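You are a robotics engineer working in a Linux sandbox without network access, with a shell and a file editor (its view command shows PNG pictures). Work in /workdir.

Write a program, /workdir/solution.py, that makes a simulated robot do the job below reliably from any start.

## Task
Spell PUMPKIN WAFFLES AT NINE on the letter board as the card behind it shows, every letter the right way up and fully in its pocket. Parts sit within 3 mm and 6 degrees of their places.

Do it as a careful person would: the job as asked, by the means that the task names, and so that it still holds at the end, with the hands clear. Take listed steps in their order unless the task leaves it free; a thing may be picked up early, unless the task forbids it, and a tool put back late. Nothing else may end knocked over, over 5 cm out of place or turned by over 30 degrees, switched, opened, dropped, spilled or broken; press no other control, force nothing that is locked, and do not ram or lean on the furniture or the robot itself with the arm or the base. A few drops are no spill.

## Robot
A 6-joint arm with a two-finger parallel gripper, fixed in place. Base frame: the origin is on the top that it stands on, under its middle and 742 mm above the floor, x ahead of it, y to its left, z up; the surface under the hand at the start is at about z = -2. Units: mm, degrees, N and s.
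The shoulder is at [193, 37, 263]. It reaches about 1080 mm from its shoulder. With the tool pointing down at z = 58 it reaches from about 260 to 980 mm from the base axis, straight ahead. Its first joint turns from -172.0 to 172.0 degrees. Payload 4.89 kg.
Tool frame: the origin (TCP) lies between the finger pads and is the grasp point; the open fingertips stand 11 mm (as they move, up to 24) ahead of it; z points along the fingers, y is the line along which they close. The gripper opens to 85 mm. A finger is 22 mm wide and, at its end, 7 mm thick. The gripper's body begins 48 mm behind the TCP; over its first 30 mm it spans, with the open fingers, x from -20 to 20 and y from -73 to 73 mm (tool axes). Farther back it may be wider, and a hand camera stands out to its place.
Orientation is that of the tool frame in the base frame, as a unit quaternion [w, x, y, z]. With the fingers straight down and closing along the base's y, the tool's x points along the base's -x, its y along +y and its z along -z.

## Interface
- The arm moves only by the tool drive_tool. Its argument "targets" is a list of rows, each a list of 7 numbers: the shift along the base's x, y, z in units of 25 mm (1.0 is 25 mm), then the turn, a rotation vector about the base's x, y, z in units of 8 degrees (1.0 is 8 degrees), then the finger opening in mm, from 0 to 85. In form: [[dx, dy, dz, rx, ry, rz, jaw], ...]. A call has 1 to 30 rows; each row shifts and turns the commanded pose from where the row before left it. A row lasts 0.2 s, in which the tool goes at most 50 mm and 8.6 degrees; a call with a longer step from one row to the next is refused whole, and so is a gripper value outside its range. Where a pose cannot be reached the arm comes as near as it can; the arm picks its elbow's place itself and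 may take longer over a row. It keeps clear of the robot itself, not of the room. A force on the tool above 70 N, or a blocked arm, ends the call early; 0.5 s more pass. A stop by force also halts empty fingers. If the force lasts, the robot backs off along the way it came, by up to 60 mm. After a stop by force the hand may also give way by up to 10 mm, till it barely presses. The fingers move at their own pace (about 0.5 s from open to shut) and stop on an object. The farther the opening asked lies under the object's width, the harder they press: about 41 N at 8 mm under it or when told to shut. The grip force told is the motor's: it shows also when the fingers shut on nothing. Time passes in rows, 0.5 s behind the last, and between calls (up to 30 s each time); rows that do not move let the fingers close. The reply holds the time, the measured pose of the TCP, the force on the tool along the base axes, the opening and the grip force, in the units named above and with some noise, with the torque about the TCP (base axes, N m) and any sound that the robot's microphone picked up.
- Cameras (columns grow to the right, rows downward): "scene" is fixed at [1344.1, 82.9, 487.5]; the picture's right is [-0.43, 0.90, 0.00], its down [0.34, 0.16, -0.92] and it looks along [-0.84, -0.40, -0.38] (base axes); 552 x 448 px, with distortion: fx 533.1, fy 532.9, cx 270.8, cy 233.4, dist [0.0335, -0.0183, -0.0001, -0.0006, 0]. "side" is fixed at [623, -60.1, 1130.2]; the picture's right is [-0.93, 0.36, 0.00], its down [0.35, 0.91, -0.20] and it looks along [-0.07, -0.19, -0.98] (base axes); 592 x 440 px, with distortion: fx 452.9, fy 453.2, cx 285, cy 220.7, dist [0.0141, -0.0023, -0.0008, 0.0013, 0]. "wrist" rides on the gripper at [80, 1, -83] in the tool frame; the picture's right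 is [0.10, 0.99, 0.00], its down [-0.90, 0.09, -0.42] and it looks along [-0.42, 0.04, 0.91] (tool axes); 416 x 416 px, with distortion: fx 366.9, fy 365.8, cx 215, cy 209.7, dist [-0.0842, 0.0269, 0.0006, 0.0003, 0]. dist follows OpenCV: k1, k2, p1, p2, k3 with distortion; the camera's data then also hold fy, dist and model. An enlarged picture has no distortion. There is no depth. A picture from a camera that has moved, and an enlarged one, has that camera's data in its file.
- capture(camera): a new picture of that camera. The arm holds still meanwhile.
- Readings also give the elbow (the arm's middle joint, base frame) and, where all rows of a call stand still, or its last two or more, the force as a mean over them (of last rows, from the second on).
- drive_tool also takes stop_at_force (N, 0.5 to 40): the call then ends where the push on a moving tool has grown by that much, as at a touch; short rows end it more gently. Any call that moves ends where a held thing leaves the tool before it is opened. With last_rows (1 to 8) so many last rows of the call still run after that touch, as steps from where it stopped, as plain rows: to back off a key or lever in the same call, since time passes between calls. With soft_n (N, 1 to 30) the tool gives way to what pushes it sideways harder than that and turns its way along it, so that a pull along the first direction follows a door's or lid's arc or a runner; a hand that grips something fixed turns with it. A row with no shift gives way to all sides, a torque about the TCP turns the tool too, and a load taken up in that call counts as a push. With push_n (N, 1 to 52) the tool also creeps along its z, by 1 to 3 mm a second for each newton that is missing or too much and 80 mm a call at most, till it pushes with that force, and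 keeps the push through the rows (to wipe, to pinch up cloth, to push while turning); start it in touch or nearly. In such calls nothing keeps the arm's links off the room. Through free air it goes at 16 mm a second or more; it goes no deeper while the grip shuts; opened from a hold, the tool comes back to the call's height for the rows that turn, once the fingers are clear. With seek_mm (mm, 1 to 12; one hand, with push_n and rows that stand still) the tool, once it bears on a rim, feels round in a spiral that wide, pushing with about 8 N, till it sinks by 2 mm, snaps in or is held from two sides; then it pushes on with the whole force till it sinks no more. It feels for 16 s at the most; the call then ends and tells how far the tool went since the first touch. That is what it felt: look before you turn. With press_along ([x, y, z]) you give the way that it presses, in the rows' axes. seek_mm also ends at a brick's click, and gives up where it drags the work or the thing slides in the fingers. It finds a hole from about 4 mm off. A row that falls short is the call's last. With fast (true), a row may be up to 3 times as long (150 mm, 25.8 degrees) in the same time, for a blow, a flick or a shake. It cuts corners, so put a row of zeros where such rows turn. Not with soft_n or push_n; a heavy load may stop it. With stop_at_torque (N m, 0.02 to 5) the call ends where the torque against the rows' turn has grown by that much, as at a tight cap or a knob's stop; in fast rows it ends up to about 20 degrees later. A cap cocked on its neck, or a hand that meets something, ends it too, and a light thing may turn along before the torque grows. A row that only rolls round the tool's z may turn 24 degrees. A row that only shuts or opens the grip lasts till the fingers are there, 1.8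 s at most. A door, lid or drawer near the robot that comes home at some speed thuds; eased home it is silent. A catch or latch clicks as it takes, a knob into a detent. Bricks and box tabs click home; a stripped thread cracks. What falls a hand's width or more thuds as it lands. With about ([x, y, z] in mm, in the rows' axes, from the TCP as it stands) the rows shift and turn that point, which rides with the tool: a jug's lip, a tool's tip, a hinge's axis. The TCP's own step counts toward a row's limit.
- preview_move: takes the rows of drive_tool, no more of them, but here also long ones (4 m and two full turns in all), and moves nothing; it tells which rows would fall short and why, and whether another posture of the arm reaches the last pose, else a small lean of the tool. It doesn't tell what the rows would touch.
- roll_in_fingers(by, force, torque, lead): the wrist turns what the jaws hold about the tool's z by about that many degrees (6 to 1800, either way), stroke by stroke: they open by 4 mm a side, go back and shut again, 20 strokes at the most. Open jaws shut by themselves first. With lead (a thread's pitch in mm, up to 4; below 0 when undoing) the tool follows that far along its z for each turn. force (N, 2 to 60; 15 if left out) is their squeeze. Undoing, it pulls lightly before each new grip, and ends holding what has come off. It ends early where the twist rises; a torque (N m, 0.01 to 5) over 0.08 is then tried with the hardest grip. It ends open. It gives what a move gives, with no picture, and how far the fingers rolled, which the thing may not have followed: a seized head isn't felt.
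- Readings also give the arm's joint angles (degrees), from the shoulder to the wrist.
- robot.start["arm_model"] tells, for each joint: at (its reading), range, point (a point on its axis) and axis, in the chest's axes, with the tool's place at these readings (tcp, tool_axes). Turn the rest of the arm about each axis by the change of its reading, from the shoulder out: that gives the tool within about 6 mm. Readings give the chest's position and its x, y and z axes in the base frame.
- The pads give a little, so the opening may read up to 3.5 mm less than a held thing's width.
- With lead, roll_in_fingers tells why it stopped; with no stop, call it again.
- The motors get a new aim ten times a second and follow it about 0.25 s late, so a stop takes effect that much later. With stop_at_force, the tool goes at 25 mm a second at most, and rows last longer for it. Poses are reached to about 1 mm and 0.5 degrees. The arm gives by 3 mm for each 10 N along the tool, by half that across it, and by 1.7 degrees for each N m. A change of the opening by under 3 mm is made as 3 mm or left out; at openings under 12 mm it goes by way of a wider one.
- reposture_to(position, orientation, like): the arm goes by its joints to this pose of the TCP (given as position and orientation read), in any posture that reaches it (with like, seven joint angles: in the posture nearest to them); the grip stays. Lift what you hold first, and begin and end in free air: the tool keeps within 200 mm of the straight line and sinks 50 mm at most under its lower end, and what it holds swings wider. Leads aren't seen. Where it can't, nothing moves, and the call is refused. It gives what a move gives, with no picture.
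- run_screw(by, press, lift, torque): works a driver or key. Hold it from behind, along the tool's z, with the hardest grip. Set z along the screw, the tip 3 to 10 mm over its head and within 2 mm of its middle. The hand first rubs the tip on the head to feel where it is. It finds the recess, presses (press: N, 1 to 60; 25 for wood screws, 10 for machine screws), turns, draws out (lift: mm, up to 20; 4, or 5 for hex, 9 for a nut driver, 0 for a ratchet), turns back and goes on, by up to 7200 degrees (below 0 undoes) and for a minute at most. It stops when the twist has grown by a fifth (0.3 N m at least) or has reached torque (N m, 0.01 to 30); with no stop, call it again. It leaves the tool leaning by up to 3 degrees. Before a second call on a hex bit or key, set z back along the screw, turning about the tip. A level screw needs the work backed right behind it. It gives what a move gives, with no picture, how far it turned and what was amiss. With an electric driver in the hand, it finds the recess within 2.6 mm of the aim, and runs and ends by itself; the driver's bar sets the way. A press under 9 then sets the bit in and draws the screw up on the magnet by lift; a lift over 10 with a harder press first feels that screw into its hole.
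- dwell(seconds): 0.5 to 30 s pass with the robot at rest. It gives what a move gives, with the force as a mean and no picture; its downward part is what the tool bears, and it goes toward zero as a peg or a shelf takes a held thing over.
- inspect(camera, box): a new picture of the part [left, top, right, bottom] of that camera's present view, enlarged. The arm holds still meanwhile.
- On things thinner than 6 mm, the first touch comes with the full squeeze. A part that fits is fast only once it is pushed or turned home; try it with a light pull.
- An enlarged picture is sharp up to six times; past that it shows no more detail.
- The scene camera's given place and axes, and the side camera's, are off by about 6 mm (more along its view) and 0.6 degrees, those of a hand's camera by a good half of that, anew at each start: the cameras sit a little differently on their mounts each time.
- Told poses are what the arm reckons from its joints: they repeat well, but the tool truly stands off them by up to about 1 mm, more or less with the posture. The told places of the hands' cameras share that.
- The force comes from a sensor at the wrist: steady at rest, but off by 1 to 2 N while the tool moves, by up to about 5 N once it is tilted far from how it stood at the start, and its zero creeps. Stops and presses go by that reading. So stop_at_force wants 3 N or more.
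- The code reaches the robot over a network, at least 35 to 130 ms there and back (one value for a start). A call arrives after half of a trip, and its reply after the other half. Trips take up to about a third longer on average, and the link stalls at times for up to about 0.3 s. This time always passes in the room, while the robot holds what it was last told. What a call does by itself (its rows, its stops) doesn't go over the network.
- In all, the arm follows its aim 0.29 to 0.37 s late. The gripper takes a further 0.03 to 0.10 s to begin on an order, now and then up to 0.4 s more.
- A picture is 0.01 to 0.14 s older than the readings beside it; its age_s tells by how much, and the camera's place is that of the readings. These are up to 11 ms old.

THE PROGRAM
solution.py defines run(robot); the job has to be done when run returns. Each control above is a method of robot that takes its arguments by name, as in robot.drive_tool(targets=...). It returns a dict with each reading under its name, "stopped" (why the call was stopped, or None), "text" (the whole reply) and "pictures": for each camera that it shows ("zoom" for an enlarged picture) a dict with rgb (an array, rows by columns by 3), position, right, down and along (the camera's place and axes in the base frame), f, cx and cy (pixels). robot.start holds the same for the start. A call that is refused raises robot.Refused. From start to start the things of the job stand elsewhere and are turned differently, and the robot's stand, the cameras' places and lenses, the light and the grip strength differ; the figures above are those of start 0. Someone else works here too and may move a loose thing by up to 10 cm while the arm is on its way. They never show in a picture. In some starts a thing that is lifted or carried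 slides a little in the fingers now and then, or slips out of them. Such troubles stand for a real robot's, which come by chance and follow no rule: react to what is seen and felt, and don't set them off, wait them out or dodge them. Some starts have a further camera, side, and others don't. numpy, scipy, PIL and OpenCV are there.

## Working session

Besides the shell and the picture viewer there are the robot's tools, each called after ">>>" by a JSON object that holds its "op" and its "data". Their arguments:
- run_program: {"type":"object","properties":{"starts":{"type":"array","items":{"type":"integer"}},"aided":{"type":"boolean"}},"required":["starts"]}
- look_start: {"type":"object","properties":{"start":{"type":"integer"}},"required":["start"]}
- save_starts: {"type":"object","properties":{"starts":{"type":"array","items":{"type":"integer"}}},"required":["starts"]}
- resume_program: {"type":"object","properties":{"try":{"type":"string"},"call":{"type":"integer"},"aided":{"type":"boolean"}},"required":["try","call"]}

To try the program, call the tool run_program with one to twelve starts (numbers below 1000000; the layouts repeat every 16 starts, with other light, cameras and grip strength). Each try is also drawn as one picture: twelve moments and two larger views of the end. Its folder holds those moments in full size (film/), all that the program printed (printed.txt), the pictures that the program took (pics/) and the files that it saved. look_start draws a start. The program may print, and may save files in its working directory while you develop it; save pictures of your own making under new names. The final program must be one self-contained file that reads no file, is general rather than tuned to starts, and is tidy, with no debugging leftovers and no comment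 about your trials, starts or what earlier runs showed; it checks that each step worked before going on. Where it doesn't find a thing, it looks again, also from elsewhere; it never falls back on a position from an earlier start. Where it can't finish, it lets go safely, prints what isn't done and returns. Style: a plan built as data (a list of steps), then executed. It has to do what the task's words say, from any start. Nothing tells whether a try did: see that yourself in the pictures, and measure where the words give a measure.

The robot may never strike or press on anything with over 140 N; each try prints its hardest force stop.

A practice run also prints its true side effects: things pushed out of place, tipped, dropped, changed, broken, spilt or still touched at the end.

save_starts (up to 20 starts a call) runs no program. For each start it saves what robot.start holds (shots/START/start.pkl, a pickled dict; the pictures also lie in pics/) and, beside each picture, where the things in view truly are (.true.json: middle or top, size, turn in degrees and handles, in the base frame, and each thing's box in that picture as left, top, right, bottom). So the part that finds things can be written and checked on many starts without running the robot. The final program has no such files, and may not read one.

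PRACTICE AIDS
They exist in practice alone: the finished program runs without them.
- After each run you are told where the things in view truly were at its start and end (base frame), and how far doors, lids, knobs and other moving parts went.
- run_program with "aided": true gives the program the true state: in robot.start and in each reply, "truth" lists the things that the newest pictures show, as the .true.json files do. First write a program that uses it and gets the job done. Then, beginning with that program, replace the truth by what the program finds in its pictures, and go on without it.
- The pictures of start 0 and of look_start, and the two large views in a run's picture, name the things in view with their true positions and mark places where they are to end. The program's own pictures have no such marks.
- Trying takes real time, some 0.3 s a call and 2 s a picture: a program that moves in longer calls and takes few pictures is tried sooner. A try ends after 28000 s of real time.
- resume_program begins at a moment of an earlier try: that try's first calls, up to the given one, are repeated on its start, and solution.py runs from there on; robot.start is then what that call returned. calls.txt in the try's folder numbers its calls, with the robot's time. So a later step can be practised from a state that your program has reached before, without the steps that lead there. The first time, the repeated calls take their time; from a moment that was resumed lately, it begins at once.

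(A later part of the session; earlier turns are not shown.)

```bash
cd /workdir && cat src/p2_vision.py
```

```text
# ------------------------------------------------------------------ pictures

class View:
    """A picture with its camera; `blinds` are the boxes of the hand that stand in the way."""

    def __init__(self, picture, mount=np.eye(4), blinds=()):
        axes = np.column_stack([picture[name] for name in ("right", "down", "along")])
        self.told = frame(picture["position"], Rotation.from_matrix(axes).as_matrix())
        self.pose = self.told @ mount
        self.blinds = list(blinds)
        self.focal = np.array([picture["f"], picture.get("fy", picture["f"])], float)
        self.centre = np.array([picture["cx"], picture["cy"]], float)
        self.dist = np.array(picture.get("dist", np.zeros(5)), float)
        self.rgb = np.asarray(picture["rgb"], np.float32)
        self.grey = self.rgb.mean(2)
        self.blue = np.ascontiguousarray(self.rgb[..., 2])
        self.size = np.array(self.grey.shape[::-1])

    @property
    def eye(self):
        return place(self.pose)

    def project(self, points, pose=None):
        pose = self.pose if pose is None else pose
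        local = (points - place(pose)) @ pose[:3, :3]
        depth = np.maximum(local[..., 2], 1e-3)
        x, y = local[..., 0] / depth, local[..., 1] / depth
        k1, k2, p1, p2, k3 = self.dist
        r = np.minimum(x * x + y * y, 1.2)
        radial = 1 + r * (k1 + r * (k2 + r * k3))
        a, b = np.clip(x, -1, 1), np.clip(y, -1, 1)
        bent = np.stack([x * radial + 2 * p1 * a * b + p2 * (r + 2 * a * a),
                         y * radial + 2 * p2 * a * b + p1 * (r + 2 * b * b)], -1)
        return bent * self.focal + self.centre

    def onto(self, pixels, plane):
        """Where the rays through pixels meet the xy plane of a frame."""
        matrix = np.array([[self.focal[0], 0, self.centre[0]],
                           [0, self.focal[1], self.centre[1]], [0, 0, 1]])
        flat = cv2.undistortPoints(np.asarray(pixels, float).reshape(-1, 1, 2), matrix, self.dist)
        rays = np.c_[flat[:, 0], np.ones(len(flat))] @ self.pose[:3, :3].T
        normal = plane[:3, 2]
        reach = (place(plane) - self.eye) @ normal / np.minimum(rays @ normal, -1e-6)
        return self.eye + rays * reach[:, None]

    def inside(self, pixels, margin=2):
        return ((pixels >= margin) & (pixels <= self.size - 1 - margin)).all(-1)

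    def shows(self, points, solids=()):
        return (self.inside(self.project(points))
                & ~hidden([*self.blinds, *solids], self.eye, points))

    def grain(self, point):
        """The size of a pixel at a point, in mm."""
        return norm(point - self.eye, axis=-1) / self.focal[0]


def sample(image, pixels, method=cv2.INTER_LINEAR):
    table = np.clip(pixels, -5, 5000).astype(np.float32).reshape(-1, pixels.shape[-2], 2)
    values = cv2.remap(image, table, None, method, borderMode=cv2.BORDER_REPLICATE)
    return values.reshape(pixels.shape[:-1] + image.shape[2:])


def blur(image, sigma):
    return cv2.GaussianBlur(image, (0, 0), max(float(sigma), 0.1))


def likeness(values, shades, weights=None):
    """The weighted correlation of sampled values with expected shades, along the last axis."""
    weights = np.ones(values.shape, np.float32) if weights is None else weights.astype(np.float32)
    total = weights.sum(-1, keepdims=True) + 1e-6
    a = values - (values * weights).sum(-1, keepdims=True) / total
    b = shades - (shades * weights).sum(-1, keepdims=True) / total
    spread = (a * a * weights).sum(-1) * (b * b * weights).sum(-1)
    return (a * b * weights).sum(-1) / np.sqrt(spread + 1e-6)


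# ------------------------------------------------------------------ fitting outlines

# Points on edges, each with its tangent; seen from the front, the darker side is to the left.
Outline = namedtuple("Outline", "points tangents")
Traces = namedtuple("Traces", "points pixels normals tried")


def outline(loops, spacing, z=0.0, trim=0.0):
    points, tangents = [], []
    for loop in loops:
        for start, end in zip(loop, np.roll(loop, -1, 0)):
            length = norm(end - start)
            count = max(1, round((length - 2 * trim) / spacing))
            for along in trim + (np.arange(count) + 0.5) / count * (length - 2 * trim):
                points.append([*start + (end - start) * along / length, z])
                tangents.append([*(end - start) / length, 0])
    return Outline(np.array(points), np.array(tangents))


def joined(*outlines):
    return Outline(*(np.vstack(parts) for parts in zip(*outlines)))


def moved(pose, edges):
    return Outline(apply(pose, edges.points), edges.tangents @ pose[:3, :3].T)


def rectangle(half):
    return np.array([[-1, -1], [1, -1], [1, 1], [-1, 1]]) * half


def silhouette(view, pose):
    """The outer edge of a tile in a picture, where it blooms a little, in the tile's frame."""
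    eye = apply(inv(pose), [view.eye])[0]
    radius = TILE_BEVEL + 0.25 * view.grain(place(pose))
    points, tangents = [], []
    for axis, first, second in product(range(3), (-1, 1), (-1, 1)):
        a, b = (axis + 1) % 3, (axis + 2) % 3
        if (first * eye[a] > TILE[a]) == (second * eye[b] > TILE[b]):
            continue
        core, tangent = np.zeros(3), np.eye(3)[axis]
        core[a], core[b] = first * (TILE[a] - TILE_BEVEL), second * (TILE[b] - TILE_BEVEL)
        outward = unit(np.cross(eye - core, tangent))
        side = np.sign(outward[a] * first + outward[b] * second)
        for along in np.arange(3 - TILE[axis], TILE[axis] - 2.9, 2.0):
            points.append(core + side * outward * radius + tangent * along)
            tangents.append(side * tangent)
    return Outline(np.array(points), np.array(tangents))


def trace(view, image, pose, edges, reach, solids=()):
    """Look for each edge point in the image, up to `reach` mm across its edge."""
    points, tangents = moved(pose, edges)
    shown = view.shows(points, solids)
    if shown.sum() < 8:
        return Traces(np.zeros((0, 3)), np.zeros((0, 2)), np.zeros((0, 2)), 0)
    points, tangents = points[shown], tangents[shown]
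    pixels = view.project(points)
    along = unit(view.project(points + 0.1 * tangents) - pixels)
    normals = np.c_[-along[:, 1], along[:, 0]]
    span = np.maximum(reach / view.grain(points), 1.6)
    steps = np.linspace(-1, 1, 21) * span[:, None]
    ahead, behind = (sample(image, pixels[:, None] + (steps + d)[..., None] * normals[:, None],
                            cv2.INTER_CUBIC) for d in (0.8, -0.8))
    rise = ahead - behind
    rows, peak = np.arange(len(points)), np.clip(rise.argmax(1), 1, 19)
    before, best, after = (rise[rows, peak + k] for k in (-1, 0, 1))
    found = (best >= np.maximum(before, after)) & (best > 2.5 + 0.04 * ahead[rows, peak])
    finer = 0.5 * (before - after) / np.minimum(before - 2 * best + after, -1e-6)
    pixels = pixels + (steps[rows, peak] + finer * span / 10)[:, None] * normals
    return Traces(edges.points[shown][found], pixels[found], normals[found], int(shown.sum()))


def misses(view, pose, traces, camera=None):
    """How many pixels each traced edge lies off the model."""
    pixels = view.project(apply(pose, traces.points), camera)
    return ((pixels - traces.pixels) * traces.normals).sum(1)


def solve(residuals, spreads, scale):
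    """Robust least squares, with a prior of the given spreads about zero."""
    spreads = np.asarray(spreads, float)
    change = np.zeros(len(spreads))
    errors = residuals(change)
    slopes = np.column_stack([(residuals(step) - errors) / 0.01
                              for step in 0.01 * np.eye(len(spreads))])
    for width in scale * np.array([3, 2, 1.4, 1, 1]):
        weighted = slopes.T / (1 + (errors / width) ** 2)
        change -= np.linalg.solve(weighted @ slopes + np.diag(spreads ** -2),
                                  weighted @ errors + change * spreads ** -2)
        errors = residuals(change)
    return change


Fit = namedtuple("Fit", "pose support error traces")


def fit(view, image, pose, edges_at, spreads, reaches, solids=()):
    """Draw a model onto the edges in a picture. `support` is the share of them that agree."""
    for reach in reaches:
        traces = trace(view, image, pose, edges_at(pose), reach, solids)
        if len(traces.points) < 8:
            return Fit(pose, 0.0, np.inf, traces)
        scale = max(0.3, 0.2 * reach / view.grain(place(pose)))
        pose = pose @ nudge(solve(lambda d: misses(view, pose @ nudge(d), traces), spreads, scale))
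    errors = np.abs(misses(view, pose, traces))
    return Fit(pose, (errors < 0.8).sum() / traces.tried, np.minimum(errors, 0.8).mean(), traces)


# ------------------------------------------------------------------ reading tiles

def paint(image, loops, origin, scale, shade):
    """Fill outlines, given in mm about a pixel, into an image whose rows run along y."""
    corners = [np.round((loop * scale + origin) * 16).astype(np.int32) for loop in loops]
    cv2.fillPoly(image, corners, shade, shift=4)


class Glyph:
    """A letter's outline, and its shades at the points of FACE."""

    def __init__(self, text):
        self.loops = [np.array([pair.split(",") for pair in loop.split()], float) / 10
                      for loop in text.split("/")]
        self.edges = outline(self.loops, 1.3, TILE[2])
        ink = np.zeros((441, 441), np.float32)
        paint(ink, self.loops, 220, 10, 1.0)
        self.middle = (np.argwhere(ink).mean(0)[::-1] - 220) / 10
        self.soft, self.sharp = (-sample(blur(ink, sigma), FACE[:, :2] * 10 + 220)
                                 for sigma in (11, 6))


FACE_SHAPE = 23, 27
FACE = grid(np.linspace(-13.5, 13.5, FACE_SHAPE[0]), np.linspace(-16.5, 16.5, FACE_SHAPE[1]),
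            [TILE[2]])
FONT = {letter: Glyph(text) for letter, text in GLYPHS.items()}
ANGLES = np.arange(0, 360, 6.0)
PROBES = np.array([apply(turn(z=ANGLES), FACE - [*glyph.middle, 0])[..., :2]
                   for glyph in FONT.values()], np.float32)
LEVEL = (20, 20, 0.02, 0.02, 0.02, 20)      # spreads for a tile that lies flat on a known plane
FREE = (20, 20, 20, 20, 20, 20)
LEGIBLE = 0.88                              # the least score of a letter that counts as read


@dataclass(eq=False)
class Tile:
    letter: str         # empty while its lettered face has not been seen
    pose: np.ndarray
    grain: float        # of the picture it was measured in
    score: float = 0.0

    @property
    def solid(self):
        return self.pose, TILE


def fit_tile(view, letter, pose, spreads, reaches=(2.0, 1.2, 0.7)):
    def edges_at(at):
        return joined(FONT[letter].edges, silhouette(view, at))

    result = fit(view, view.blue, pose, edges_at, spreads, reaches)
    points = apply(result.pose, FACE)
    image = blur(view.grey, 0.45 / view.grain(place(pose)))
    shown = view.shows(points)
    shades = sample(image, view.project(points)).reshape(FACE_SHAPE)
    paper = cv2.morphologyEx(shades, cv2.MORPH_CLOSE, np.ones((9, 9), np.uint8))
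    score = likeness((shades / (paper + 10)).ravel(), FONT[letter].sharp, shown)
    sound = shown.mean() > 0.75 and result.support > 0.55
    return Tile(letter, result.pose, view.grain(place(pose)), score * sound)


def read(view, plane, spreads):
    """Read the letter whose ink is centred on the origin of a frame, in its xy plane."""
    patch = apply(plane, grid(np.arange(-32, 32.0), np.arange(-32, 32.0), [0]))
    image = blur(view.grey, 0.8 / view.grain(place(plane)))
    patch = np.ascontiguousarray(sample(image, view.project(patch)).reshape(64, 64).T)
    scores = likeness(sample(patch, PROBES + 32),
                      np.array([glyph.soft for glyph in FONT.values()])[:, None])
    readings = []
    for index in np.argsort(-scores.max(1))[:3]:
        letter, best = list(FONT)[index], scores[index].argmax()
        for step in (best, (best + len(ANGLES) // 2) % len(ANGLES)):
            if scores[index, step] > max(0.55, scores.max() - 0.12):
                pose = plane @ turn(z=ANGLES[step]) @ shift(*-FONT[letter].middle, -TILE[2])
                readings.append(fit_tile(view, letter, pose, spreads))
    best = max(readings, key=lambda tile: tile.score, default=None)
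    return best if best and best.score > LEGIBLE else None


def ink_blots(view, nearest):
    """The pixels of each dark patch that lies within something bright."""
    size = 2 * int(6 * view.focal[0] / nearest) + 1
    grey = blur(view.grey, 0.5)
    paper = cv2.morphologyEx(grey, cv2.MORPH_CLOSE, np.ones((size, size), np.uint8))
    for level in (0.55, 0.78):
        ink = (grey < level * paper) & (paper > 45)
        count, labels, stats, _ = cv2.connectedComponentsWithStats(ink.astype(np.uint8), None, 4)
        for label in range(1, count):
            left, top, width, height, area = stats[label]
            if area >= 20 and max(width, height) < 3.2 * size:
                rows, columns = np.nonzero(labels[top:top + height, left:left + width] == label)
                yield np.c_[columns + left, rows + top]


def read_blot(view, pixels, plane, spreads):
    """Read a blot as a letter that lies in the given plane, if it has the size of one."""
    points = view.onto(pixels, plane)
    middle = points.mean(0)
    if not 7.5 < norm(points - middle, axis=1).max() < 21 or view.grain(middle) > 1.9:
        return None
    return read(view, frame(middle, plane[:3, :3]), spreads)


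# ------------------------------------------------------------------ finding board, card and wall

Pattern = namedtuple("Pattern", "image slope height")
PATTERN_ORIGIN = np.array([190, 160])


def board_pattern(filled=()):
    image = np.ones(2 * PATTERN_ORIGIN[::-1], np.float32)
    paint(image, [rectangle(PANEL)], PATTERN_ORIGIN, 1, 0.0)
    for slot in filled:
        paint(image, [rectangle(TILE[:2])], PATTERN_ORIGIN + place(seat(slot))[:2], 1, 1.0)
    return Pattern(image, BOARD_SLOPE, BOARD_HEIGHT), (BOARD + 20, BOARD + 20)


def card_pattern():
    image = np.ones(2 * PATTERN_ORIGIN[::-1], np.float32)
    paint(image, [rectangle((134.5, 78))], PATTERN_ORIGIN, 1, 0.0)
    for slot in SLOTS:
        if slot.letter in FONT:
            middle = PATTERN_ORIGIN + CARD_PITCH * (slot.column - 3, 1 - slot.row)
            paint(image, [rectangle((16, 20.5))], middle, 1, 1.0)
            paint(image, FONT[slot.letter].loops, middle, 1.05, 0.0)
    return Pattern(image, CARD_SLOPE, CARD_HEIGHT), ((148, 86), (148, 95))


def locate(view, model, level, spots, solids=()):
    """The pose at which a flat pattern best matches the picture, and its likeness.

    `spots` holds the rows (x, y, heading) to begin from.
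    """
    pattern, (low, high) = model
    image = np.log(view.rgb[..., 0] + 20)
    grain = view.grain(np.r_[spots[:, :2].mean(0), level])

    def pose_at(spot):
        x, y, angle = np.moveaxis(spot, -1, 0)
        return shift(x, y, level + pattern.height) @ turn(z=angle) @ turn(x=pattern.slope)

    def scorer(sigma, count):
        points = np.random.default_rng(0).uniform(np.negative(low), high, (count, 2))
        shades = sample(blur(pattern.image, sigma), points + PATTERN_ORIGIN)
        soft = blur(image, 0.8 * sigma / grain)

        def score(spot):
            world = apply(pose_at(spot), np.c_[points, np.zeros(count)])
            pixels = view.project(world)
            shown = view.inside(pixels) & ~hidden([*view.blinds, *solids], view.eye, world)
            share = np.minimum(shown.mean(-1) / 0.6, 1)
            return likeness(sample(soft, pixels), shades, shown) * share
        return score

    rough, fine = scorer(8, 260), scorer(3, 1500)
    scores = np.concatenate([rough(part) for part in np.array_split(spots, len(spots) // 2000 + 1)])
    starts = []
    for spot in spots[np.argsort(-scores)[:400]]:
        if len(starts) < 5 and all(norm((spot - other) * (1, 1, 2)) > 30 for other in starts):
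            starts.append(spot)
    results = []
    for spot in starts:
        for score, step in ((rough, 6), (fine, 3)):
            simplex = spot + step * np.vstack([np.zeros(3), np.eye(3)])
            result = minimize(lambda s: -score(s), spot, method="Nelder-Mead",
                              options=dict(initial_simplex=simplex, xatol=0.3, fatol=1e-3))
            spot = result.x
        results.append((pose_at(spot), -result.fun))
    return max(results, key=lambda result: result[1])


FRAME_EDGE = outline([rectangle(PANEL)], 4, z=1.3, trim=6)


def rims(slots):
    return outline([rectangle(POCKET) + place(seat(slot))[:2] for slot in slots], 3, trim=3)


def calibrate(sightings, board, mount):
    """The board's pose and the camera's mount that best explain (view, traces) of the board."""
    def residuals(change):
        return np.concatenate([
            misses(view, board @ nudge(change[:6]), traces, view.told @ mount @ nudge(change[6:]))
            for view, traces in sightings])

    for scale in (30, 4, 0.6, 0.6):
        change = solve(residuals, (20, 20, 20, 5, 5, 5, 2, 2, 2, 0.3, 0.3, 0.3), scale)
        board, mount = board @ nudge(change[:6]), mount @ nudge(change[6:])
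    return board, mount, np.median(np.abs(residuals(np.zeros(12))))


def locate_wall(views, level, card, solids):
    """The table's back edge, where wood meets the pale wall, as a frame with y into the wall."""
    along = np.arange(-640, 641, 16.0)
    across = np.arange(40, 261, 2.0)
    points = grid(across, along, [0])[:, [1, 0, 2]].reshape(len(across), len(along), 3)
    woods = [blur((view.rgb[..., 0] - view.blue) / (view.rgb[..., 0] + view.blue + 10), 1)
             for view in views]
    best = (-np.inf, None)
    for angle in np.arange(-22, 22.1, 0.5):
        base = upright(card, level) @ turn(z=angle)
        world = apply(base, points.reshape(-1, 3)).reshape(points.shape)
        drops, counts = 0, 0
        for view, wood in zip(views, woods):
            values, shown = sample(wood, view.project(world)), view.shows(world, solids)
            shown = shown[:-8] & shown[8:]
            drops = drops + (np.clip(values[:-8] - values[8:], -0.1, 0.2) * shown).sum(1)
            counts = counts + shown.sum(1)
        scores = np.convolve(drops / (counts + 10), np.ones(5) / 5, "same")
        if scores.max() > best[0]:
            best = scores.max(), base @ shift(y=across[scores.argmax() + 4])
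    return best[1], best[0]
```

```bash
cd /workdir && cat src/p3_arm.py
```

```text
# ------------------------------------------------------------------ the robot's shape

SHOULDER = np.array([60.0, 0.0, 263.0])     # where the first two joint axes meet
UPPER_ARM, FOREARM = 425.0, 392.0
WRIST_SIDE, WRIST_LINK, HAND = 134.0, 100.0, 242.0
DOWN = turn(y=180)
STAND = [box(np.eye(4), (-120, -215, 65), (150, 135, 100)),
         box(np.eye(4), (-110, -100, 0), (110, 100, 65)),
         box(np.eye(4), (-10, -70, 100), (130, 70, 330)),
         box(np.eye(4), (-130, -205, 100), (-50, -125, 1200))]


def fingertip(jaw):
    """How far the fingertips stand ahead of the TCP at an opening."""
    return np.interp(jaw, (0, 20, 40, 50, 60, 70, 85), (23.8, 24, 22.3, 20.6, 18.7, 16.1, 11))


def hand_balls(jaw):
    """Balls (x, y, z, radius) that cover the hand and its camera, in the tool frame."""
    pad, tip = jaw / 2, fingertip(jaw)
    finger = [*((x, pad + 3.5, tip - 3.7, 4.2) for x in (-7.5, -2.5, 2.5, 7.5)),
              *((x, pad + 6.5, tip - back, 7.3) for x in (-4.5, 4.5) for back in (12, 22)),
              (0, pad + 9, tip - 35, 14), (0, pad + 13, tip - 52, 23),
              (0, pad / 2 + 25, tip - 74, 27), (0, 40, -78, 31)]
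    body = [(0, 0, -80, 38), (0, 0, -115, 45), (0, 0, -155, 45), (0, 0, -195, 48),
            (0, 0, -HAND, 60), (88, 0, -97, 28), (55, 0, -110, 26),
            (-44, 0, -100, 24), (-44, 0, -125, 24)]
    return np.vstack([finger, np.multiply(finger, (1, -1, 1, 1)), body])


def finger_boxes(tool, jaw):
    pad, tip = jaw / 2, fingertip(jaw)
    parts = [((-12, pad - 1, tip + 1), (12, pad + 15, tip - 42)),
             ((-21, pad - 4, tip - 36), (21, pad + 38, -80))]
    return [box(tool, np.multiply(low, (1, side, 1)), np.multiply(high, (1, side, 1)))
            for low, high in parts for side in (-1, 1)]


def posture(poses):
    """Coordinates that follow the joints: azimuth, span, TCP height, pitch, roll and spin."""
    x, y, _ = (place(poses) - HAND * poses[:, :3, 2] - SHOULDER).T
    span = np.sqrt(np.maximum(x * x + y * y - WRIST_SIDE ** 2, 0))
    azimuth = (np.degrees(np.arctan2(y, x) - np.arctan2(WRIST_SIDE, span)) + 180) % 360 - 180
    axes = (turn(z=-azimuth) @ poses @ DOWN)[:, :3, :3]
    return np.c_[azimuth, span, poses[:, 2, 3],
                 Rotation.from_matrix(axes).as_euler("YXZ", degrees=True)]


def posed(postures):
    azimuth, span, height = postures[:, :3].T
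    axes = Rotation.from_euler("YXZ", postures[:, 3:], degrees=True).as_matrix()
    poses = (shift(*SHOULDER) @ turn(z=azimuth) @ shift(span, WRIST_SIDE) @ frame(axes=axes)
             @ DOWN @ shift(z=HAND))
    poses[:, 2, 3] = height
    return poses


def skeleton(poses):
    """Which poses the arm reaches, and balls that cover its links there."""
    azimuth, span, _, pitch, roll, spin = posture(poses).T
    ahead = span - WRIST_LINK * np.cos(np.radians(pitch))
    above = (poses[:, 2, 3] - HAND * poses[:, 2, 2] - SHOULDER[2]
             + WRIST_LINK * np.sin(np.radians(pitch)))
    stretch = np.hypot(ahead, above)
    bend = (UPPER_ARM ** 2 + stretch ** 2 - FOREARM ** 2) / (2 * UPPER_ARM * stretch)
    rise = np.arctan2(above, ahead) + np.arccos(np.clip(bend, -1, 1))
    reached = ((160 < stretch) & (stretch < UPPER_ARM + FOREARM - 5) & (ahead > 120)
               & (np.abs(azimuth) < 165) & (np.abs(spin) < 171) & (np.abs(roll) < 66))
    wrist = np.c_[ahead, 0 * ahead, above][:, None]
    elbow = UPPER_ARM * np.c_[np.cos(rise), 0 * rise, np.sin(rise)][:, None]
    share, side, radii = np.array([(0, 134, 58), (0, 70, 50), (0, 7, 58), (0.18, 7, 48),
                                   (0.36, 7, 48), (0.54, 7, 48), (0.75, 7, 55), (1, 7, 75),
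                                   (1, 138, 80)]).T
    centres = wrist + share[:, None] * (elbow - wrist) + np.outer(side, (0, 1, 0))
    return reached, apply(shift(*SHOULDER) @ turn(z=azimuth), centres), radii


def clearance(poses, balls, solids):
    """The least gap between the robot and the solids at each pose; negative out of reach."""
    reached, links, radii = skeleton(poses)
    centres = np.concatenate([apply(poses, balls[:, :3]), links], 1)[reached]
    radii = np.r_[balls[:, 3], radii]
    gaps = np.full(len(poses), -1000.0)
    gaps[reached] = np.min([(distance(solid, centres) - radii).min(1) for solid in solids], 0)
    return gaps


# ------------------------------------------------------------------ moving

def blend(start, end, shares):
    """Poses on the straight way between two poses."""
    steps = np.multiply.outer(shares, offset(start, end))
    return start @ shift(*steps.T[:3]) @ turn(*steps.T[3:])


def line(start, end, step):
    change = offset(start, end)
    count = int(max(norm(change[:3]) / step, norm(change[3:]) / 4)) + 1
    return blend(start, end, np.arange(1, count + 1) / count)


def glide(start, end):
    """Poses, a row apart, that lead evenly from one posture to another and ease in and out."""
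    first, last = posture(np.array([start, end]))
    shares = np.linspace(0, 1, 25)
    poses = posed(first + np.outer(shares, last - first))
    turns = Rotation.from_matrix((inv(poses[:-1]) @ poses[1:])[:, :3, :3]).magnitude()
    rows = np.maximum(norm(np.diff(place(poses), axis=0), axis=1) / 42, np.degrees(turns) / 7.8)
    rows = np.r_[0, np.cumsum(rows + 1e-6)]
    if rows[-1] < 0.01:
        return np.array([end])
    steps = np.r_[0.5, np.ones(int(rows[-1])), 0.5]
    shares = np.interp(np.cumsum(steps) / steps.sum() * rows[-1], rows, shares)
    return posed(first + np.outer(shares, last - first))


def route(start, goal, hub, balls, solids):
    """The best clear way among those that rise, cross over (if need be by the hub) and sink."""
    def raised(pose, height):
        return shift(z=max(0, height - pose[2, 3])) @ pose

    ends = clearance(np.array([start, goal]), balls, solids)
    if ends[1] < -3:
        return None
    least = np.clip(ends.min() - 2, -60, 12)
    ways = []
    for detour in (False, True):
        for height in (0, 110, 150, 200, 260, 330):
            middle = posture(np.array([hub]))
            middle[0, 2] = max(height, 150)
            middle[0, 5] = np.clip(posture(np.array([start, goal]))[:, 5].mean(), -160, 160)
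            for lifts in ((1, 1), (1, 0), (0, 1), (0, 0))[:4 if detour or height else 1]:
                corners = [start, raised(start, height * lifts[0]), *posed(middle)[:detour],
                           raised(goal, height * lifts[1]), goal]
                way = np.concatenate([glide(a, b) for a, b in zip(corners, corners[1:])
                                      if a is start or not np.allclose(a, b)])
                gaps = clearance(way, balls, solids)
                if gaps.min() > least:
                    ways.append((len(way) + np.maximum(30 - gaps, 0).sum() / 4, way))
            if len(ways) > 3:
                break
        if ways:
            return min(ways, key=lambda entry: entry[0])[1]
    return None


class Arm:
    """The robot's controls in terms of poses. `aim` follows the pose that was commanded."""

    def __init__(self, robot):
        self.robot = robot
        self.mount = np.eye(4)      # the hand camera's true pose in its told frame
        self.read(robot.start)
        self.aim, self.jaw = self.pose, 85.0
        self.look()

    def read(self, reply):
        axes = Rotation.from_quat(np.roll(reply["orientation"], -1)).as_matrix()
        self.pose = frame(reply["position"], axes)
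        self.width, self.stopped = reply["grip_width"], reply.get("stopped")

    def rows(self, poses):
        rows, at = [], self.aim
        for pose in poses:
            step = np.round(place(pose) - place(at), 1)
            twist = Rotation.from_matrix((pose @ inv(at))[:3, :3]).as_rotvec(degrees=True).round(1)
            at = frame(place(at) + step, (turn(*twist) @ at)[:3, :3])
            rows.append([*(step / 25).tolist(), *(twist / 8).tolist(), float(self.jaw)])
        return rows

    def drive(self, poses, **options):
        """Go through poses that are a row apart; tell whether nothing stopped the arm."""
        for part in np.array_split(np.array(poses), -(-len(poses) // 30)):
            self.read(self.robot.drive_tool(targets=self.rows(part), **options))
            if self.stopped:
                self.aim = self.stopped_on([self.aim, *part])
                return False
            error = norm(offset(part[-1], self.pose))
            self.aim = blend(part[-1], self.pose, 0.2 if error < 3 else 1)
        return True

    def stopped_on(self, poses):
        """The commanded pose after a stop: on the rows' line if the reply says so."""
        if "row's line" not in self.stopped:
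            return self.pose
        way = np.concatenate([blend(a, b, np.linspace(0, 1, 41)) for a, b in zip(poses, poses[1:])])
        return way[norm(place(way) - place(self.pose), axis=1).argmin()]

    def grip(self, jaw):
        self.jaw = jaw
        self.drive([self.aim, self.aim])

    def look(self):
        picture = self.robot.capture(camera="wrist")["pictures"]["wrist"]
        self.view = View(picture, self.mount, finger_boxes(self.pose, self.width))
        self.camera = inv(self.pose) @ self.view.pose
        return self.view

    def effort(self, poses):
        """About how many rows it takes to get to each pose."""
        change = np.abs(posture(poses) - posture(self.aim[None]))
        return (change / (4, 42, 42, 8, 8, 8)).max(1)
```

```bash
cd /workdir && cat src/p4_job.py | head -420
```

```text
# ------------------------------------------------------------------ what is where

class Scene:
    """What is known about the table and the things on it."""

    def __init__(self):
        self.level = 0.0
        self.board = self.card = self.wall = None
        self.loose = []         # tiles that lie about
        self.filled = set()     # slots that hold their tile
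        self.ground = []        # points known to be on the table

    def board_solids(self):
        return [box(self.board, (*-BOARD, -30), (*BOARD, 0)),
                box(upright(self.board, self.level), (-BOARD[0], 0, 0), (*BOARD, 48))]

    def card_solids(self):
        return [] if self.card is None else [
            box(self.card, (-152, -95, -8), (152, 125, 2)),
            box(upright(self.card, self.level), (-125, -68, 0), (125, 100, 22))]

    def furniture(self):
        return [*STAND, *self.card_solids(), *self.board_solids()]

    def seated(self):
        return [(self.board @ seat(slot), TILE) for slot in self.filled]

    def bounds(self, top):
        """The robot's stand, the card, the wall, and the table as if it were `top` higher."""
        solids = [*grown(STAND, 3), *grown(self.card_solids(), 6),
                  box(shift(z=self.level), (-3000, -3000, -300), (3000, 3000, top))]
        if self.wall is not None:
            solids += [box(self.wall, (-3000, -10, 0), (3000, 500, 2000)),
                       box(self.wall, (-3000, -28, 200), (3000, 500, 300))]
        return solids

    def obstacles(self):
        """What a travelling hand keeps away from, wherever the tiles may lie."""
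        solids = self.bounds(2 * TILE[2]) + [tile.solid for tile in self.loose
                                             if tile.pose[2, 3] > self.level + 12]
        if self.board is not None:
            solids.append(box(self.board, (*-BOARD, -80), (*BOARD, 12)))
        return solids

    def surroundings(self, point):
        """What a hand that works at a point must not touch."""
        tiles = [solid for solid in [tile.solid for tile in self.loose] + self.seated()
                 if norm(place(solid[0]) - point) < 200]
        sides = [(pose, half + (3, 3, 0)) for pose, half in self.board_solids()]
        return [*self.bounds(0), *sides, *tiles]

    def lacking(self, letters):
        return Counter(letters) - Counter(tile.letter for tile in self.loose)

    def note(self, view, hiding=()):
        """Bring the loose tiles up to date with a picture."""
        plane = shift(z=self.level + 2 * TILE[2])
        solids = [*self.furniture(), *hiding]
        found = []
        for pixels in ink_blots(view, view.eye[2] - plane[2, 3]):
            spot = view.onto(pixels.mean(0), plane)
            fresh = all(norm(spot[0] - place(tile.pose)) > 22 for tile in found)
            in_room = self.wall is None or apply(inv(self.wall), spot)[0, 1] < 0
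            if fresh and in_room and view.shows(spot, solids)[0]:
                found += filter(None, [read_blot(view, pixels, plane, LEVEL)])
        for tile in list(self.loose):
            twin = next((new for new in found if norm(place(new.pose) - place(tile.pose)) < 25),
                        None)
            if twin:
                found.remove(twin)
                if twin.grain < 1.2 * tile.grain or norm(place(twin.pose) - place(tile.pose)) > 6:
                    vars(tile).update(vars(twin))
            elif (view.grain(place(tile.pose)) < 1.2
                  and view.shows(apply(tile.pose, FACE), solids).all()
                  and fit_tile(view, tile.letter, tile.pose, LEVEL).score < 0.7):
                self.loose.remove(tile)
        self.loose += found
        self.ground += [place(tile.pose)[:2] for tile in found]

    def cells(self):
        """Points at the height of a tile's face, all over the table within the arm's reach."""
        middle = apply(inv(self.wall), [place(self.board)])[0, 0]
        cells = apply(self.wall, grid(middle + np.arange(-780, 781, 30), np.arange(-840, -40, 30),
                                      [2 * TILE[2]]))
        free = norm(cells - SHOULDER, axis=1) < 1160
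        for height in (0, 25, 65):
            for solid in self.furniture():
                free &= distance(solid, cells + (0, 0, height)) > 4
        return cells[free]

    def rims(self):
        return rims([slot for slot in SLOTS if slot not in self.filled])

    def fit_board(self, view, guess, edges, spreads, reaches, hiding=()):
        tiles = [(guess @ seat(slot), TILE) for slot in self.filled]
        return fit(view, view.grey, guess, lambda _: edges, spreads, reaches,
                   grown([*tiles, *hiding], 2))

    def spot_board(self, view, guess, spread, hiding=()):
        """Find the board in a picture, up to `spread` mm from a guess."""
        near = np.linspace(-spread, spread, 11)
        spots = grid(near, near, np.linspace(-30, 30, 9)) + (*place(guess)[:2], heading(guess))
        pose, _ = locate(view, board_pattern(self.filled), self.level, spots, hiding)
        pose = self.fit_board(view, pose, FRAME_EDGE, (20, 20, 0.1, 0.02, 0.02, 5), (18, 9),
                              hiding).pose
        return self.fit_board(view, pose, joined(FRAME_EDGE, self.rims()), FREE, (5, 3, 1.5, 1),
                              hiding)


# ------------------------------------------------------------------ ways to hold a tile

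OVERLAP = 9.5       # of the fingertips and a tile that goes into its pocket
PAD = 11.0          # half the width of a finger
HOVER = 65.0        # how far over its seat a tile is measured in the fingers
INSERTION_TRIES = [[(0, 0), (0, 0)],    # offsets from the pocket's middle, a list to each look
                   [(0, 0), (1, 0), (-1, 0), (0, 1), (0, -1)],
                   [(0, 0), (1, 1), (-1, -1), (1, -1), (-1, 1), (2, 0), (-2, 0)]]
CUBE_TURNS = frame(axes=Rotation.create_group("O").as_matrix().round())
PINCHES = grid((0, 90, 180, 270), (-56, -48, -40, -30, -20, -10, 0, 10, 20, 30, 40, 48, 56),
               (-14, -7, 0, 7, 14), (-8, -4, 0, 4, 8), (9, 16))
Grasp = namedtuple("Grasp", "pose held width jaw cost")


def resting(pose):
    """A tile's frame, turned so that z comes out of its uppermost face."""
    frames = pose @ CUBE_TURNS
    return frames[frames[:, 2, 2].argmax()]


def half_sizes(frames, tile_pose):
    return np.abs((inv(frames) @ tile_pose)[..., :3, :3]) @ TILE


def way_out(poses):
    """The poses that lead from a grasp up past the neighbours and back to where it is viewed."""
    lifted = shift(z=22) @ poses
    return [lifted, lifted @ shift(z=-42)]


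def room_for(poses, width, jaw, solids, others):
    """The least gap as the hand comes in open, shuts on a tile and leaves again."""
    lifted, back = way_out(poses)
    opened = [clearance(stage, hand_balls(jaw), solids)
              for stage in (poses, shift(z=10) @ poses, lifted, back)]
    return np.min([*opened, clearance(poses, hand_balls(width), others)], 0)


def layings(held, width):
    """The ways to lay a held tile flat by tilting the hand about the line that it closes along.

    Gives the tool's poses over a point of the table, how far the lettered face then points up,
    and whether the fingers stay off the table.
    """
    axes = held[:, None] @ CUBE_TURNS
    axes = axes[axes[..., 1, 1] > 0.8].reshape(len(held), 4, 4, 4)
    heights = half_sizes(axes, held[:, None])[..., 2]
    tools = shift(z=heights) @ inv(axes)
    tips = tools[..., 2, 3] + tools[..., 2, 2] * np.reshape(fingertip(width), (-1, 1))
    clear = (tools[..., 2, 2] < -0.53) & (tips - PAD * np.abs(tools[..., 2, 0]) > 1.5)
    return tools, (tools @ held[:, None])[..., 2, 2], clear


def fits_pocket(scene, slot, held):
    """Whether the hand can lower a tile, held in each of these ways, into its pocket."""
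    seated = scene.board @ seat(slot)
    tools = inv(held)
    tips = tools[:, 2, 3] + tools[:, 2, 2] * fingertip(2 * TILE[1]) - PAD * np.abs(tools[:, 2, 0])
    able = (np.abs(tools[:, 1, 1]) > 0.99) & (tools[:, 2, 2] < -0.96) & (tips > -4)
    for lift in (4, HOVER):
        able[able] &= clearance(seated @ shift(z=lift) @ tools[able], hand_balls(48),
                                scene.bounds(0)) > 0
    return able


def best_grasp(scene, arm, tile, slot):
    """The plainest way to pinch a tile: one that leads straight into its pocket, if any."""
    spin, tilt, twist, slide, gap = PINCHES.T
    rest = resting(tile.pose)
    half = half_sizes(rest @ turn(z=spin), tile.pose)
    width, lean = 2 * half[:, 1].round(), np.sin(np.radians(tilt))
    plain = (tilt == 0) & (half[:, 1] > 19) & (tile.pose[2, 2] > 0.8)
    depth = np.where(plain, OVERLAP, np.minimum(16, 2 * half[:, 2] - PAD * np.abs(lean) - 4))
    pinch = (shift(slide - PAD * lean, 0, half[:, 2] - depth) @ DOWN @ turn(y=tilt)
             @ shift(z=-fingertip(width)))
    poses = rest @ turn(z=spin + twist) @ pinch
    held = inv(rest @ turn(z=spin) @ pinch) @ tile.pose
    plain[plain] = fits_pocket(scene, slot, held[plain])
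    _, upward, clear = layings(held, width)
    cost = (10 * ~plain + 30 * (1 - np.where(clear, upward, -9).max(1)) + np.abs(tilt) / 12
            + (tilt < 0) + np.abs(twist) / 6 + np.abs(slide) / 4 + 1.5 * (gap < 16)
            + arm.effort(poses) / 30)
    solids = scene.surroundings(place(tile.pose))
    others = [solid for solid in solids if solid[0] is not tile.pose]
    order = [i for i in np.argsort(cost) if cost[i] < 100]
    order = np.array(order)[skeleton(poses[order])[0]]
    best = Grasp(None, None, 0, 0, np.inf)
    for start in range(0, len(order), 40):
        batch = order[start:start + 40]
        if cost[batch[0]] >= best.cost:
            break
        for size, jaw in set(zip(width[batch], width[batch] + gap[batch])):
            part = batch[(width[batch] == size) & (gap[batch] == jaw - size)]
            room = room_for(poses[part], size, jaw, solids, others)
            total = np.where(room > 0.5, cost[part] + np.maximum(3.5 - room, 0), np.inf)
            if total.min() < best.cost:
                i = part[total.argmin()]
                best = Grasp(poses[i], held[i], size, jaw, total.min())
    return best


# ------------------------------------------------------------------ the job

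class Job:
    def __init__(self, robot):
        self.robot, self.arm, self.scene = robot, Arm(robot), Scene()
        self.held = None        # the tile in the fingers, with its pose in the tool frame
        self.hub = self.arm.pose

    # -------------------------------------------------------------- moving and looking

    def load(self):
        return [(self.arm.pose @ self.held.pose, TILE)] if self.held else []

    def balls(self):
        balls = hand_balls(max(self.arm.jaw, self.arm.width))
        if self.held:
            centres = apply(self.held.pose, grid((-8, 8), (-12, 0, 12), [0]))
            balls = np.vstack([balls, np.c_[centres, np.full(6, 11)]])
        return balls

    def drive(self, poses, **options):
        """Move, and notice if the held tile has gone."""
        arrived = self.arm.drive(poses, **options)
        if self.held and self.arm.width < self.arm.jaw + 5:
            letter, self.held = self.held.letter, None
            raise Setback(f"the {letter} slipped out of the fingers")
        return arrived

    def travel(self, goal, jaw=None):
        self.arm.jaw = self.arm.jaw if jaw is None else jaw
        way = self.way_to(goal)
        if way is None:
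            raise Setback("there is no clear way")
        if not self.drive(way) or norm(offset(goal, self.arm.pose)) > 6:
            raise Setback(f"the arm fell short: {self.arm.stopped}")

    def follow(self, corners, step, **options):
        """Go in straight lines from corner to corner."""
        legs = zip([self.arm.aim, *corners], corners)
        return self.drive(np.concatenate([line(a, b, step) for a, b in legs]), **options)

    def viewpoints(self, target, reach, pitches=(0, 25), rolls=(0,)):
        """Clear tool poses from which the camera looks at a point from that far away."""
        yaw, pitch, roll = grid(np.arange(0, 360, 30), pitches, rolls).T
        sight = apply(self.arm.camera, [(0, -0.08 * reach, reach)])[0]
        poses = frame(target) @ turn(z=yaw) @ DOWN @ turn(roll, pitch) @ shift(*-sight)
        return poses[clearance(poses, self.balls(), self.scene.obstacles()) > 25]

    def way_to(self, goal):
        return route(self.arm.aim, goal, self.hub, self.balls(), self.scene.obstacles())

    def first_open(self, poses):
        return next((pose for pose in poses if self.way_to(pose) is not None), None)

    def look_from(self, poses):
        """Take a picture from the first of these poses that the arm can get to."""
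        goal = self.first_open(poses)
        if goal is None:
            raise Setback("there is no place to look from")
        self.travel(goal, None if self.held else 85)
        return self.arm.look()

    def look_at(self, target, reach, pitches=(0, 25)):
        poses = self.viewpoints(target, reach, pitches)
        return self.look_from(poses[np.argsort(self.arm.effort(poses))] if len(poses) else [])

    # -------------------------------------------------------------- getting to know the table

    def overviews(self):
        """Pictures that may show the board: from the fixed cameras, then from all round."""
        for name in ("scene", "side"):
            if name in self.robot.start["pictures"]:
                yield View(self.robot.capture(camera=name)["pictures"][name])
        high = posture(self.arm.pose[None])
        for spin in (-135, -45, 45, 135):
            high[0, 2:] = 400, 0, 0, spin
            yield self.look_from(posed(high))
        yield View(self.robot.capture(camera="scene")["pictures"]["scene"])

    def find_board(self):
        scene = self.scene
        spots = grid(np.arange(100, 900, 25), np.arange(-800, 800, 25), np.arange(0, 360, 15))
        spots = spots[np.abs(norm(spots[:, :2] - SHOULDER[:2], axis=1) - 570) < 300]
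        for overview in self.overviews():
            guess, score = locate(overview, board_pattern(), scene.level, spots)
            if score > 0.7:
                view = self.look_at(place(guess), 400, [0])
                best = max((scene.spot_board(view, guess @ turn(z=angle), 70)
                            for angle in (0, 180)), key=lambda result: result.support)
                if best.support > 0.7:
                    scene.board = best.pose
                    self.hub = frame(place(best.pose)) @ DOWN
                    return
        raise Setback("the board is not to be seen")

    def look_across(self, facing, angle, height):
        """Look out from over the board, at an angle to the y axis of a frame."""
        over = shift(*place(self.scene.board)[:2], self.scene.level + height)
        return self.look_from([over @ turn(z=heading(facing) + angle + 90 + slack) @ shift(x=-30)
                               @ DOWN @ turn(y=-25) for slack in (0, 12, -12, 24, -24)])

    def find_card(self):
        scene = self.scene
        angle, side, back = grid(heading(scene.board) + np.arange(-72, 73, 6),
                                 np.arange(-180, 181, 12), np.arange(200, 420, 10)).T
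        poses = frame(place(scene.board)) @ turn(z=angle) @ shift(side, back)
        spots = np.c_[place(poses)[:, :2], angle]
        for angle, height in ((0, 310), (35, 310), (-35, 310), (65, 350), (-65, 350), (0, 380)):
            view = self.look_across(scene.board, angle, height)
            pose, score = locate(view, card_pattern(), scene.level, spots)
            if score > 0.62 and view.shows(place(pose)[None])[0]:
                scene.card = pose
                return
        raise Setback("the card is not to be seen behind the board")

    def find_wall(self):
        """Find the wall behind the card; if it doesn't show, keep in front of the card's back."""
        scene, views = self.scene, []
        for angles in ((-35, 35), (-55, 55)):
            views += [self.look_across(scene.card, angle, 310) for angle in angles]
            wall, score = locate_wall(views, scene.level, scene.card, scene.furniture())
            if score > 0.04:
                scene.wall = wall
                return
        scene.wall = upright(scene.card, scene.level) @ shift(y=100)

    def calibrate_camera(self):
        """Measure the camera's mount and the table's height on views of the board."""
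        scene, arm, sightings = self.scene, self.arm, []
        side = np.sign(posture(arm.pose[None])[0, 5]) or 1
        for spin, pitch, roll, reach in ((150, 25, 0, 330), (105, 0, 22, 280), (60, -15, 0, 330),
                                         (15, 30, 0, 240), (-30, 5, -22, 330), (-75, -12, 0, 260),
                                         (-120, 30, 15, 330), (-160, 0, -18, 240)):
            poses = self.viewpoints(place(scene.board), reach, [pitch], [roll])
            if len(poses):
                view = self.look_from(poses[np.argsort(abs(posture(poses)[:, 5] - side * spin))])
                result = scene.spot_board(view, scene.board, 30)
                if result.support > 0.6:
                    result = scene.fit_board(view, result.pose, scene.rims(), FREE, (1.5, 1))
                    sightings.append((view, result.traces))
        if len(sightings) < 5:
            raise Setback("too few pictures show the board")
        board, mount, error = calibrate(sightings, scene.board, arm.mount)
        if error > 0.6:
            raise Setback("the pictures of the board don't agree")
        level = board[2, 3] - BOARD_HEIGHT
        scene.card, scene.wall = shift(z=level - scene.level) @ np.array([scene.card, scene.wall])
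        scene.board, scene.level, arm.mount = board, level, mount
        scene.ground += list(apply(board, np.c_[rectangle(BOARD), np.zeros(4)])[:, :2])

    def covered(self, pose, cells, grain):
        """Which cells the camera shows well, with the tool at a pose."""
        view, camera = self.arm.view, pose @ self.arm.camera
        rays = cells - place(camera)
        good = (view.inside(view.project(cells, camera), 22 / grain)
                & (norm(rays, axis=1) < grain * view.focal[0]) & (unit(rays)[:, 2] < -0.62))
        solids = grown(finger_boxes(pose, 85), 5) + grown(self.scene.furniture(), 3)
        good[good] = ~hidden(solids, place(camera), cells[good])
        return good

    def search(self, letters, centre):
        """Look over the table, outward from a point and ever closer, until the letters show."""
        scene = self.scene
        for grain in (1.45, 1.0):
            cells = scene.cells()
            while len(cells) and scene.lacking(letters):
                index = (norm(cells - centre, axis=1)
                         + 0.3 * norm(cells - place(self.arm.pose), axis=1)).argmin()
                near = cells[norm(cells - cells[index], axis=1) < 190 * grain]
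                poses = np.concatenate([
                    self.viewpoints(target, 0.74 * grain * self.arm.view.focal[0], (-15, 0, 25, 45))
                    for target in (cells[index], near.mean(0))])
                shown = np.array([self.covered(pose, cells, grain) for pose in poses], bool)
                goal = None
                if len(poses) and shown[:, index].any():
                    worth = shown.sum(1) * shown[:, index] / (1 + self.arm.effort(poses) / 60)
                    goal = self.first_open(poses[np.argsort(-worth)[:min(6, (worth > 0).sum())]])
                if goal is not None:
                    scene.note(self.look_from([goal]))
                    done = self.covered(self.arm.pose, cells, grain)
                else:
                    done = norm(cells - cells[index], axis=1) < 45
                done[index] = True
                cells = cells[~done]
            if not scene.lacking(letters):
                return

    def find_tiles(self):
        self.search([slot.letter for slot in SLOTS if slot.letter != " "], place(self.scene.board))

    # -------------------------------------------------------------- handling tiles

    def take(self, slot):
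        """Pick up a tile with the slot's letter, after a close look at it."""
        scene, arm = self.scene, self.arm
        centre, viewed = place(arm.pose), None
        for _ in range(8):
            self.search(slot.letter, centre)
            options = [(best_grasp(scene, arm, tile, slot), tile)
                       for tile in scene.loose if tile.letter == slot.letter]
            grasp, tile = min(options, key=lambda option: option[0].cost - (option[1] is viewed),
                              default=(None, None))
            if grasp is None or grasp.pose is None:
                raise Setback("its tile can't be reached" if grasp else "its tile is not found")
            lifted, back = way_out(grasp.pose)
            change = offset(back, arm.pose)
            if tile is viewed and norm(change[:3]) < 16 and norm(change[3:]) < 16:
                break
            self.travel(back, grasp.jaw)
            centre, tile.score = place(tile.pose), 0.0
```

```bash
cd /workdir && cat src/p4_job.py | tail -n +421
```

```text
            scene.note(arm.look())
            viewed = tile if tile.score else None
            if not viewed and tile in scene.loose:
                scene.loose.remove(tile)
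        else:
            raise Setback("its tile is not where it was seen")
        arm.jaw = grasp.jaw
        self.follow([back, lifted], 14)
        if self.follow([grasp.pose], 5, stop_at_force=7):
            arm.grip(grasp.width - 14)
            if abs(arm.width - grasp.width + 1) < 3:
                scene.loose.remove(tile)
                self.held = replace(tile, pose=inv(arm.pose) @ grasp.pose @ grasp.held)
                self.follow([lifted, back], 12)
                return
            arm.grip(grasp.jaw)
        self.follow([lifted, back], 14)
        raise Setback("the fingers did not get hold of its tile")

    def measure_held(self, view):
        """Measure how the tile sits in the fingers, where it may have slid and turned."""
        held, tool = self.held, self.arm.pose
        spreads = np.r_[5, 5, 5, 0.1 + 3 * np.abs(held.pose[1, :3])]
        seen = fit_tile(view, held.letter, tool @ held.pose, spreads, (2, 1.2, 0.7, 0.7))
        if seen.score < 0.96:
            x, z, angle = grid(np.arange(-14, 14.1, 2), np.arange(-6, 12.1, 2),
                               np.arange(-48, 49, 8)).T
            trials = (tool @ shift(x, 0, z) @ frame(place(held.pose)) @ turn(y=angle)
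                      @ frame(axes=held.pose[:3, :3]))
            image = blur(view.grey, 0.9 / view.grain(place(tool)))
            scores = likeness(sample(image, view.project(apply(trials, FACE))),
                              FONT[held.letter].soft)
            fits = [fit_tile(view, held.letter, trials[i], spreads, (3, 2, 1.2, 0.7, 0.7))
                    for i in np.argsort(-scores)[:5]]
            seen = max([seen, *fits], key=lambda tile: tile.score)
        if seen.score > LEGIBLE:
            held.pose = inv(tool) @ seen.pose
        return seen.score > LEGIBLE

    def let_go(self, gap):
        self.held = None
        self.arm.grip(self.arm.width + gap)

    def free_spots(self):
        """Places on the table with room for a tile and the hand, the best first."""
        scene = self.scene
        cells = scene.cells()
        cells = cells[Delaunay(scene.ground).find_simplex(cells[:, :2]) >= 0]
        room = np.min([distance(solid, cells) - 40 for solid in scene.bounds(-200)[:-3]
                       + scene.board_solids()]
                      + [distance(tile.solid, cells) for tile in scene.loose], 0)
        awkward = np.maximum(np.abs(norm((cells - SHOULDER)[:, :2], axis=1) - 560) - 190, 0)
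        cost = (np.maximum(65 - room, 0) * 10 + awkward * 4
                + norm(cells - place(self.arm.pose), axis=1) / 4)
        return cells[np.argsort(cost)[:12], :2]

    def set_down(self):
        """Lay the held tile on a free spot, with its letter as far up as the hand can turn it."""
        scene, arm = self.scene, self.arm
        checked = None
        for _ in range(5):
            tools, upward, clear = layings(self.held.pose[None], arm.width)
            tool = tools[0, (upward + 5 * clear - 0.1 * tools[..., 2, 2]).argmax()]
            for spot in self.free_spots() if checked is None else [checked, *self.free_spots()]:
                poses = shift(*spot, scene.level) @ turn(z=np.arange(0, 360, 20)) @ tool
                solids = scene.surroundings(np.r_[spot, 0])
                taken = any(distance(tile.solid, np.r_[spot, scene.level + 9]) < 30
                            for tile in scene.loose)
                poses = poses[room_for(shift(z=3) @ poses, arm.width, arm.width + 14,
                                       solids, solids) > 2]
                if len(poses) and not taken:
                    goal = poses[arm.effort(poses).argmin()]
                    break
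            else:
                raise Setback("there is no free spot for the tile")
            if spot is checked and arm.effort(way_out(goal)[1][None])[0] < 1.5:
                break
            self.travel(way_out(goal)[1])
            view = arm.look()
            self.measure_held(view)
            scene.note(view, grown(self.load(), 3))
            checked = spot
        lifted, back = way_out(goal)
        self.follow([back, lifted], 12)
        self.follow([shift(z=-8) @ goal], 3, stop_at_force=4)
        tile = replace(self.held, pose=goal @ self.held.pose, grain=np.inf)
        self.let_go(14)
        scene.loose.append(tile)
        self.follow(way_out(arm.aim), 14)

    def refind_board(self):
        """Find the board again after it has been moved."""
        scene = self.scene
        for reach in (420, 480, 380):
            view = self.look_at(place(scene.board), reach)
            result = scene.spot_board(view, scene.board, 130, self.load())
            if result.support > 0.6:
                pose = upright(result.pose, scene.board[2, 3])
                scene.board = pose @ inv(upright(scene.board, scene.board[2, 3])) @ scene.board
                scene.board = scene.fit_board(view, scene.board, joined(FRAME_EDGE, scene.rims()),
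                                              LEVEL, (3, 1.5), self.load()).pose
                return
        raise Setback("the board is not to be seen")

    def track_board(self, view):
        """Correct the board's pose by a close picture; tell whether it is still in its place."""
        scene = self.scene
        result = scene.fit_board(view, scene.board, scene.rims(), (3, 3, 0.005, 0.001, 0.001, 0.1),
                                 (3, 1.5, 1), self.load())
        steady = result.support > 0.4 and norm(offset(scene.board, result.pose)) < 3
        if steady:
            scene.board = result.pose
        return steady

    def insert(self, slot):
        """Lower the held tile into its pocket and let go; tell whether that could be done."""
        scene, arm = self.scene, self.arm

        def over(height, aside=(0, 0)):
            return scene.board @ seat(slot) @ shift(*aside, height) @ inv(self.held.pose)

        def height():
            return offset(scene.board @ seat(slot), arm.pose @ self.held.pose)[2]

        for tries in INSERTION_TRIES:
            if not fits_pocket(scene, slot, self.held.pose[None])[0]:
                return False
            self.travel(over(HOVER))
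            view = arm.look()
            if not self.measure_held(view) or not fits_pocket(scene, slot, self.held.pose[None])[0]:
                return False
            if not self.track_board(view):
                self.refind_board()
                continue
            self.follow([over(HOVER - 25), over(26)], 14)
            for aside in tries:
                self.follow([over(POCKET_DEPTH + 3, aside)], 4, stop_at_force=6)
                if not arm.stopped:
                    self.follow([over(-4, aside)], 2, stop_at_force=6)
                if height() < 3.5:
                    back = over(HOVER)
                    self.let_go(9)
                    self.follow([arm.aim @ shift(z=-15), back], 14)
                    return True
                if height() > POCKET_DEPTH + 2:
                    break
                self.follow([over(POCKET_DEPTH + 4, aside)], 4)
            self.follow([arm.aim @ shift(z=-12), over(HOVER)], 12)
        return False

    def is_seated(self, view, slot):
        """Whether the picture shows the slot's letter upright and fully in its pocket."""
        pose = self.scene.board @ seat(slot)
        tile = fit_tile(view, slot.letter, pose, (2, 2, 2, 2, 2, 2), (2, 1.2, 0.7, 0.7))
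        error = np.abs(offset(pose, tile.pose))
        return tile.score > LEGIBLE and (error < (2, 2, 2.5, 4, 4, 3)).all()

    def fill(self, slot):
        if slot in self.scene.filled:
            return
        for _ in range(5):
            self.take(slot)
            if self.insert(slot):
                if not self.is_seated(self.arm.look(), slot):
                    raise Setback("the tile is not seen in its pocket")
                self.scene.filled.add(slot)
                return
            self.set_down()
        raise Setback("the tile would not go into its pocket")

    def check_board(self):
        scene = self.scene
        for half in (-1, 1):
            view = self.look_at(apply(scene.board, [(60 * half, 0, 0)])[0], 290, [25])

    def withdraw(self):
        if self.held:
            self.set_down()
        self.travel(shift(z=max(0, 220 - self.arm.aim[2, 3])) @ self.arm.aim)


# ------------------------------------------------------------------ the plan

Step = namedtuple("Step", "name action arguments")
PREPARATION = [
    Step("find the board", Job.find_board, ()),
    Step("find the card", Job.find_card, ()),
    Step("find the wall", Job.find_wall, ()),
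    Step("calibrate the hand camera", Job.calibrate_camera, ()),
    Step("find the tiles", Job.find_tiles, ()),
]
SPELLING = [
    *(Step(f"put {slot.letter} in row {slot.row + 1}, pocket {slot.column + 1}", Job.fill, (slot,))
      for slot in SLOTS if slot.letter != " "),
    Step("check the board", Job.check_board, ()),
]
FINISH = Step("clear the hand", Job.withdraw, ())


def carry_out(job, step, tries):
    for _ in range(tries):
        try:
            step.action(job, *step.arguments)
            return True
        except (Setback, job.robot.Refused) as setback:
            print(f"Setback in '{step.name}': {setback}")
    return False


def run(robot):
    job = Job(robot)
    undone = SPELLING
    if all(carry_out(job, step, 3) for step in PREPARATION):
        for _ in range(1):
            undone = [step for step in SPELLING if not carry_out(job, step, 2)]
            if not undone:
                break
    carry_out(job, FINISH, 2)
    print("Not done: " + "; ".join(step.name for step in undone) if undone else "Done.")
```

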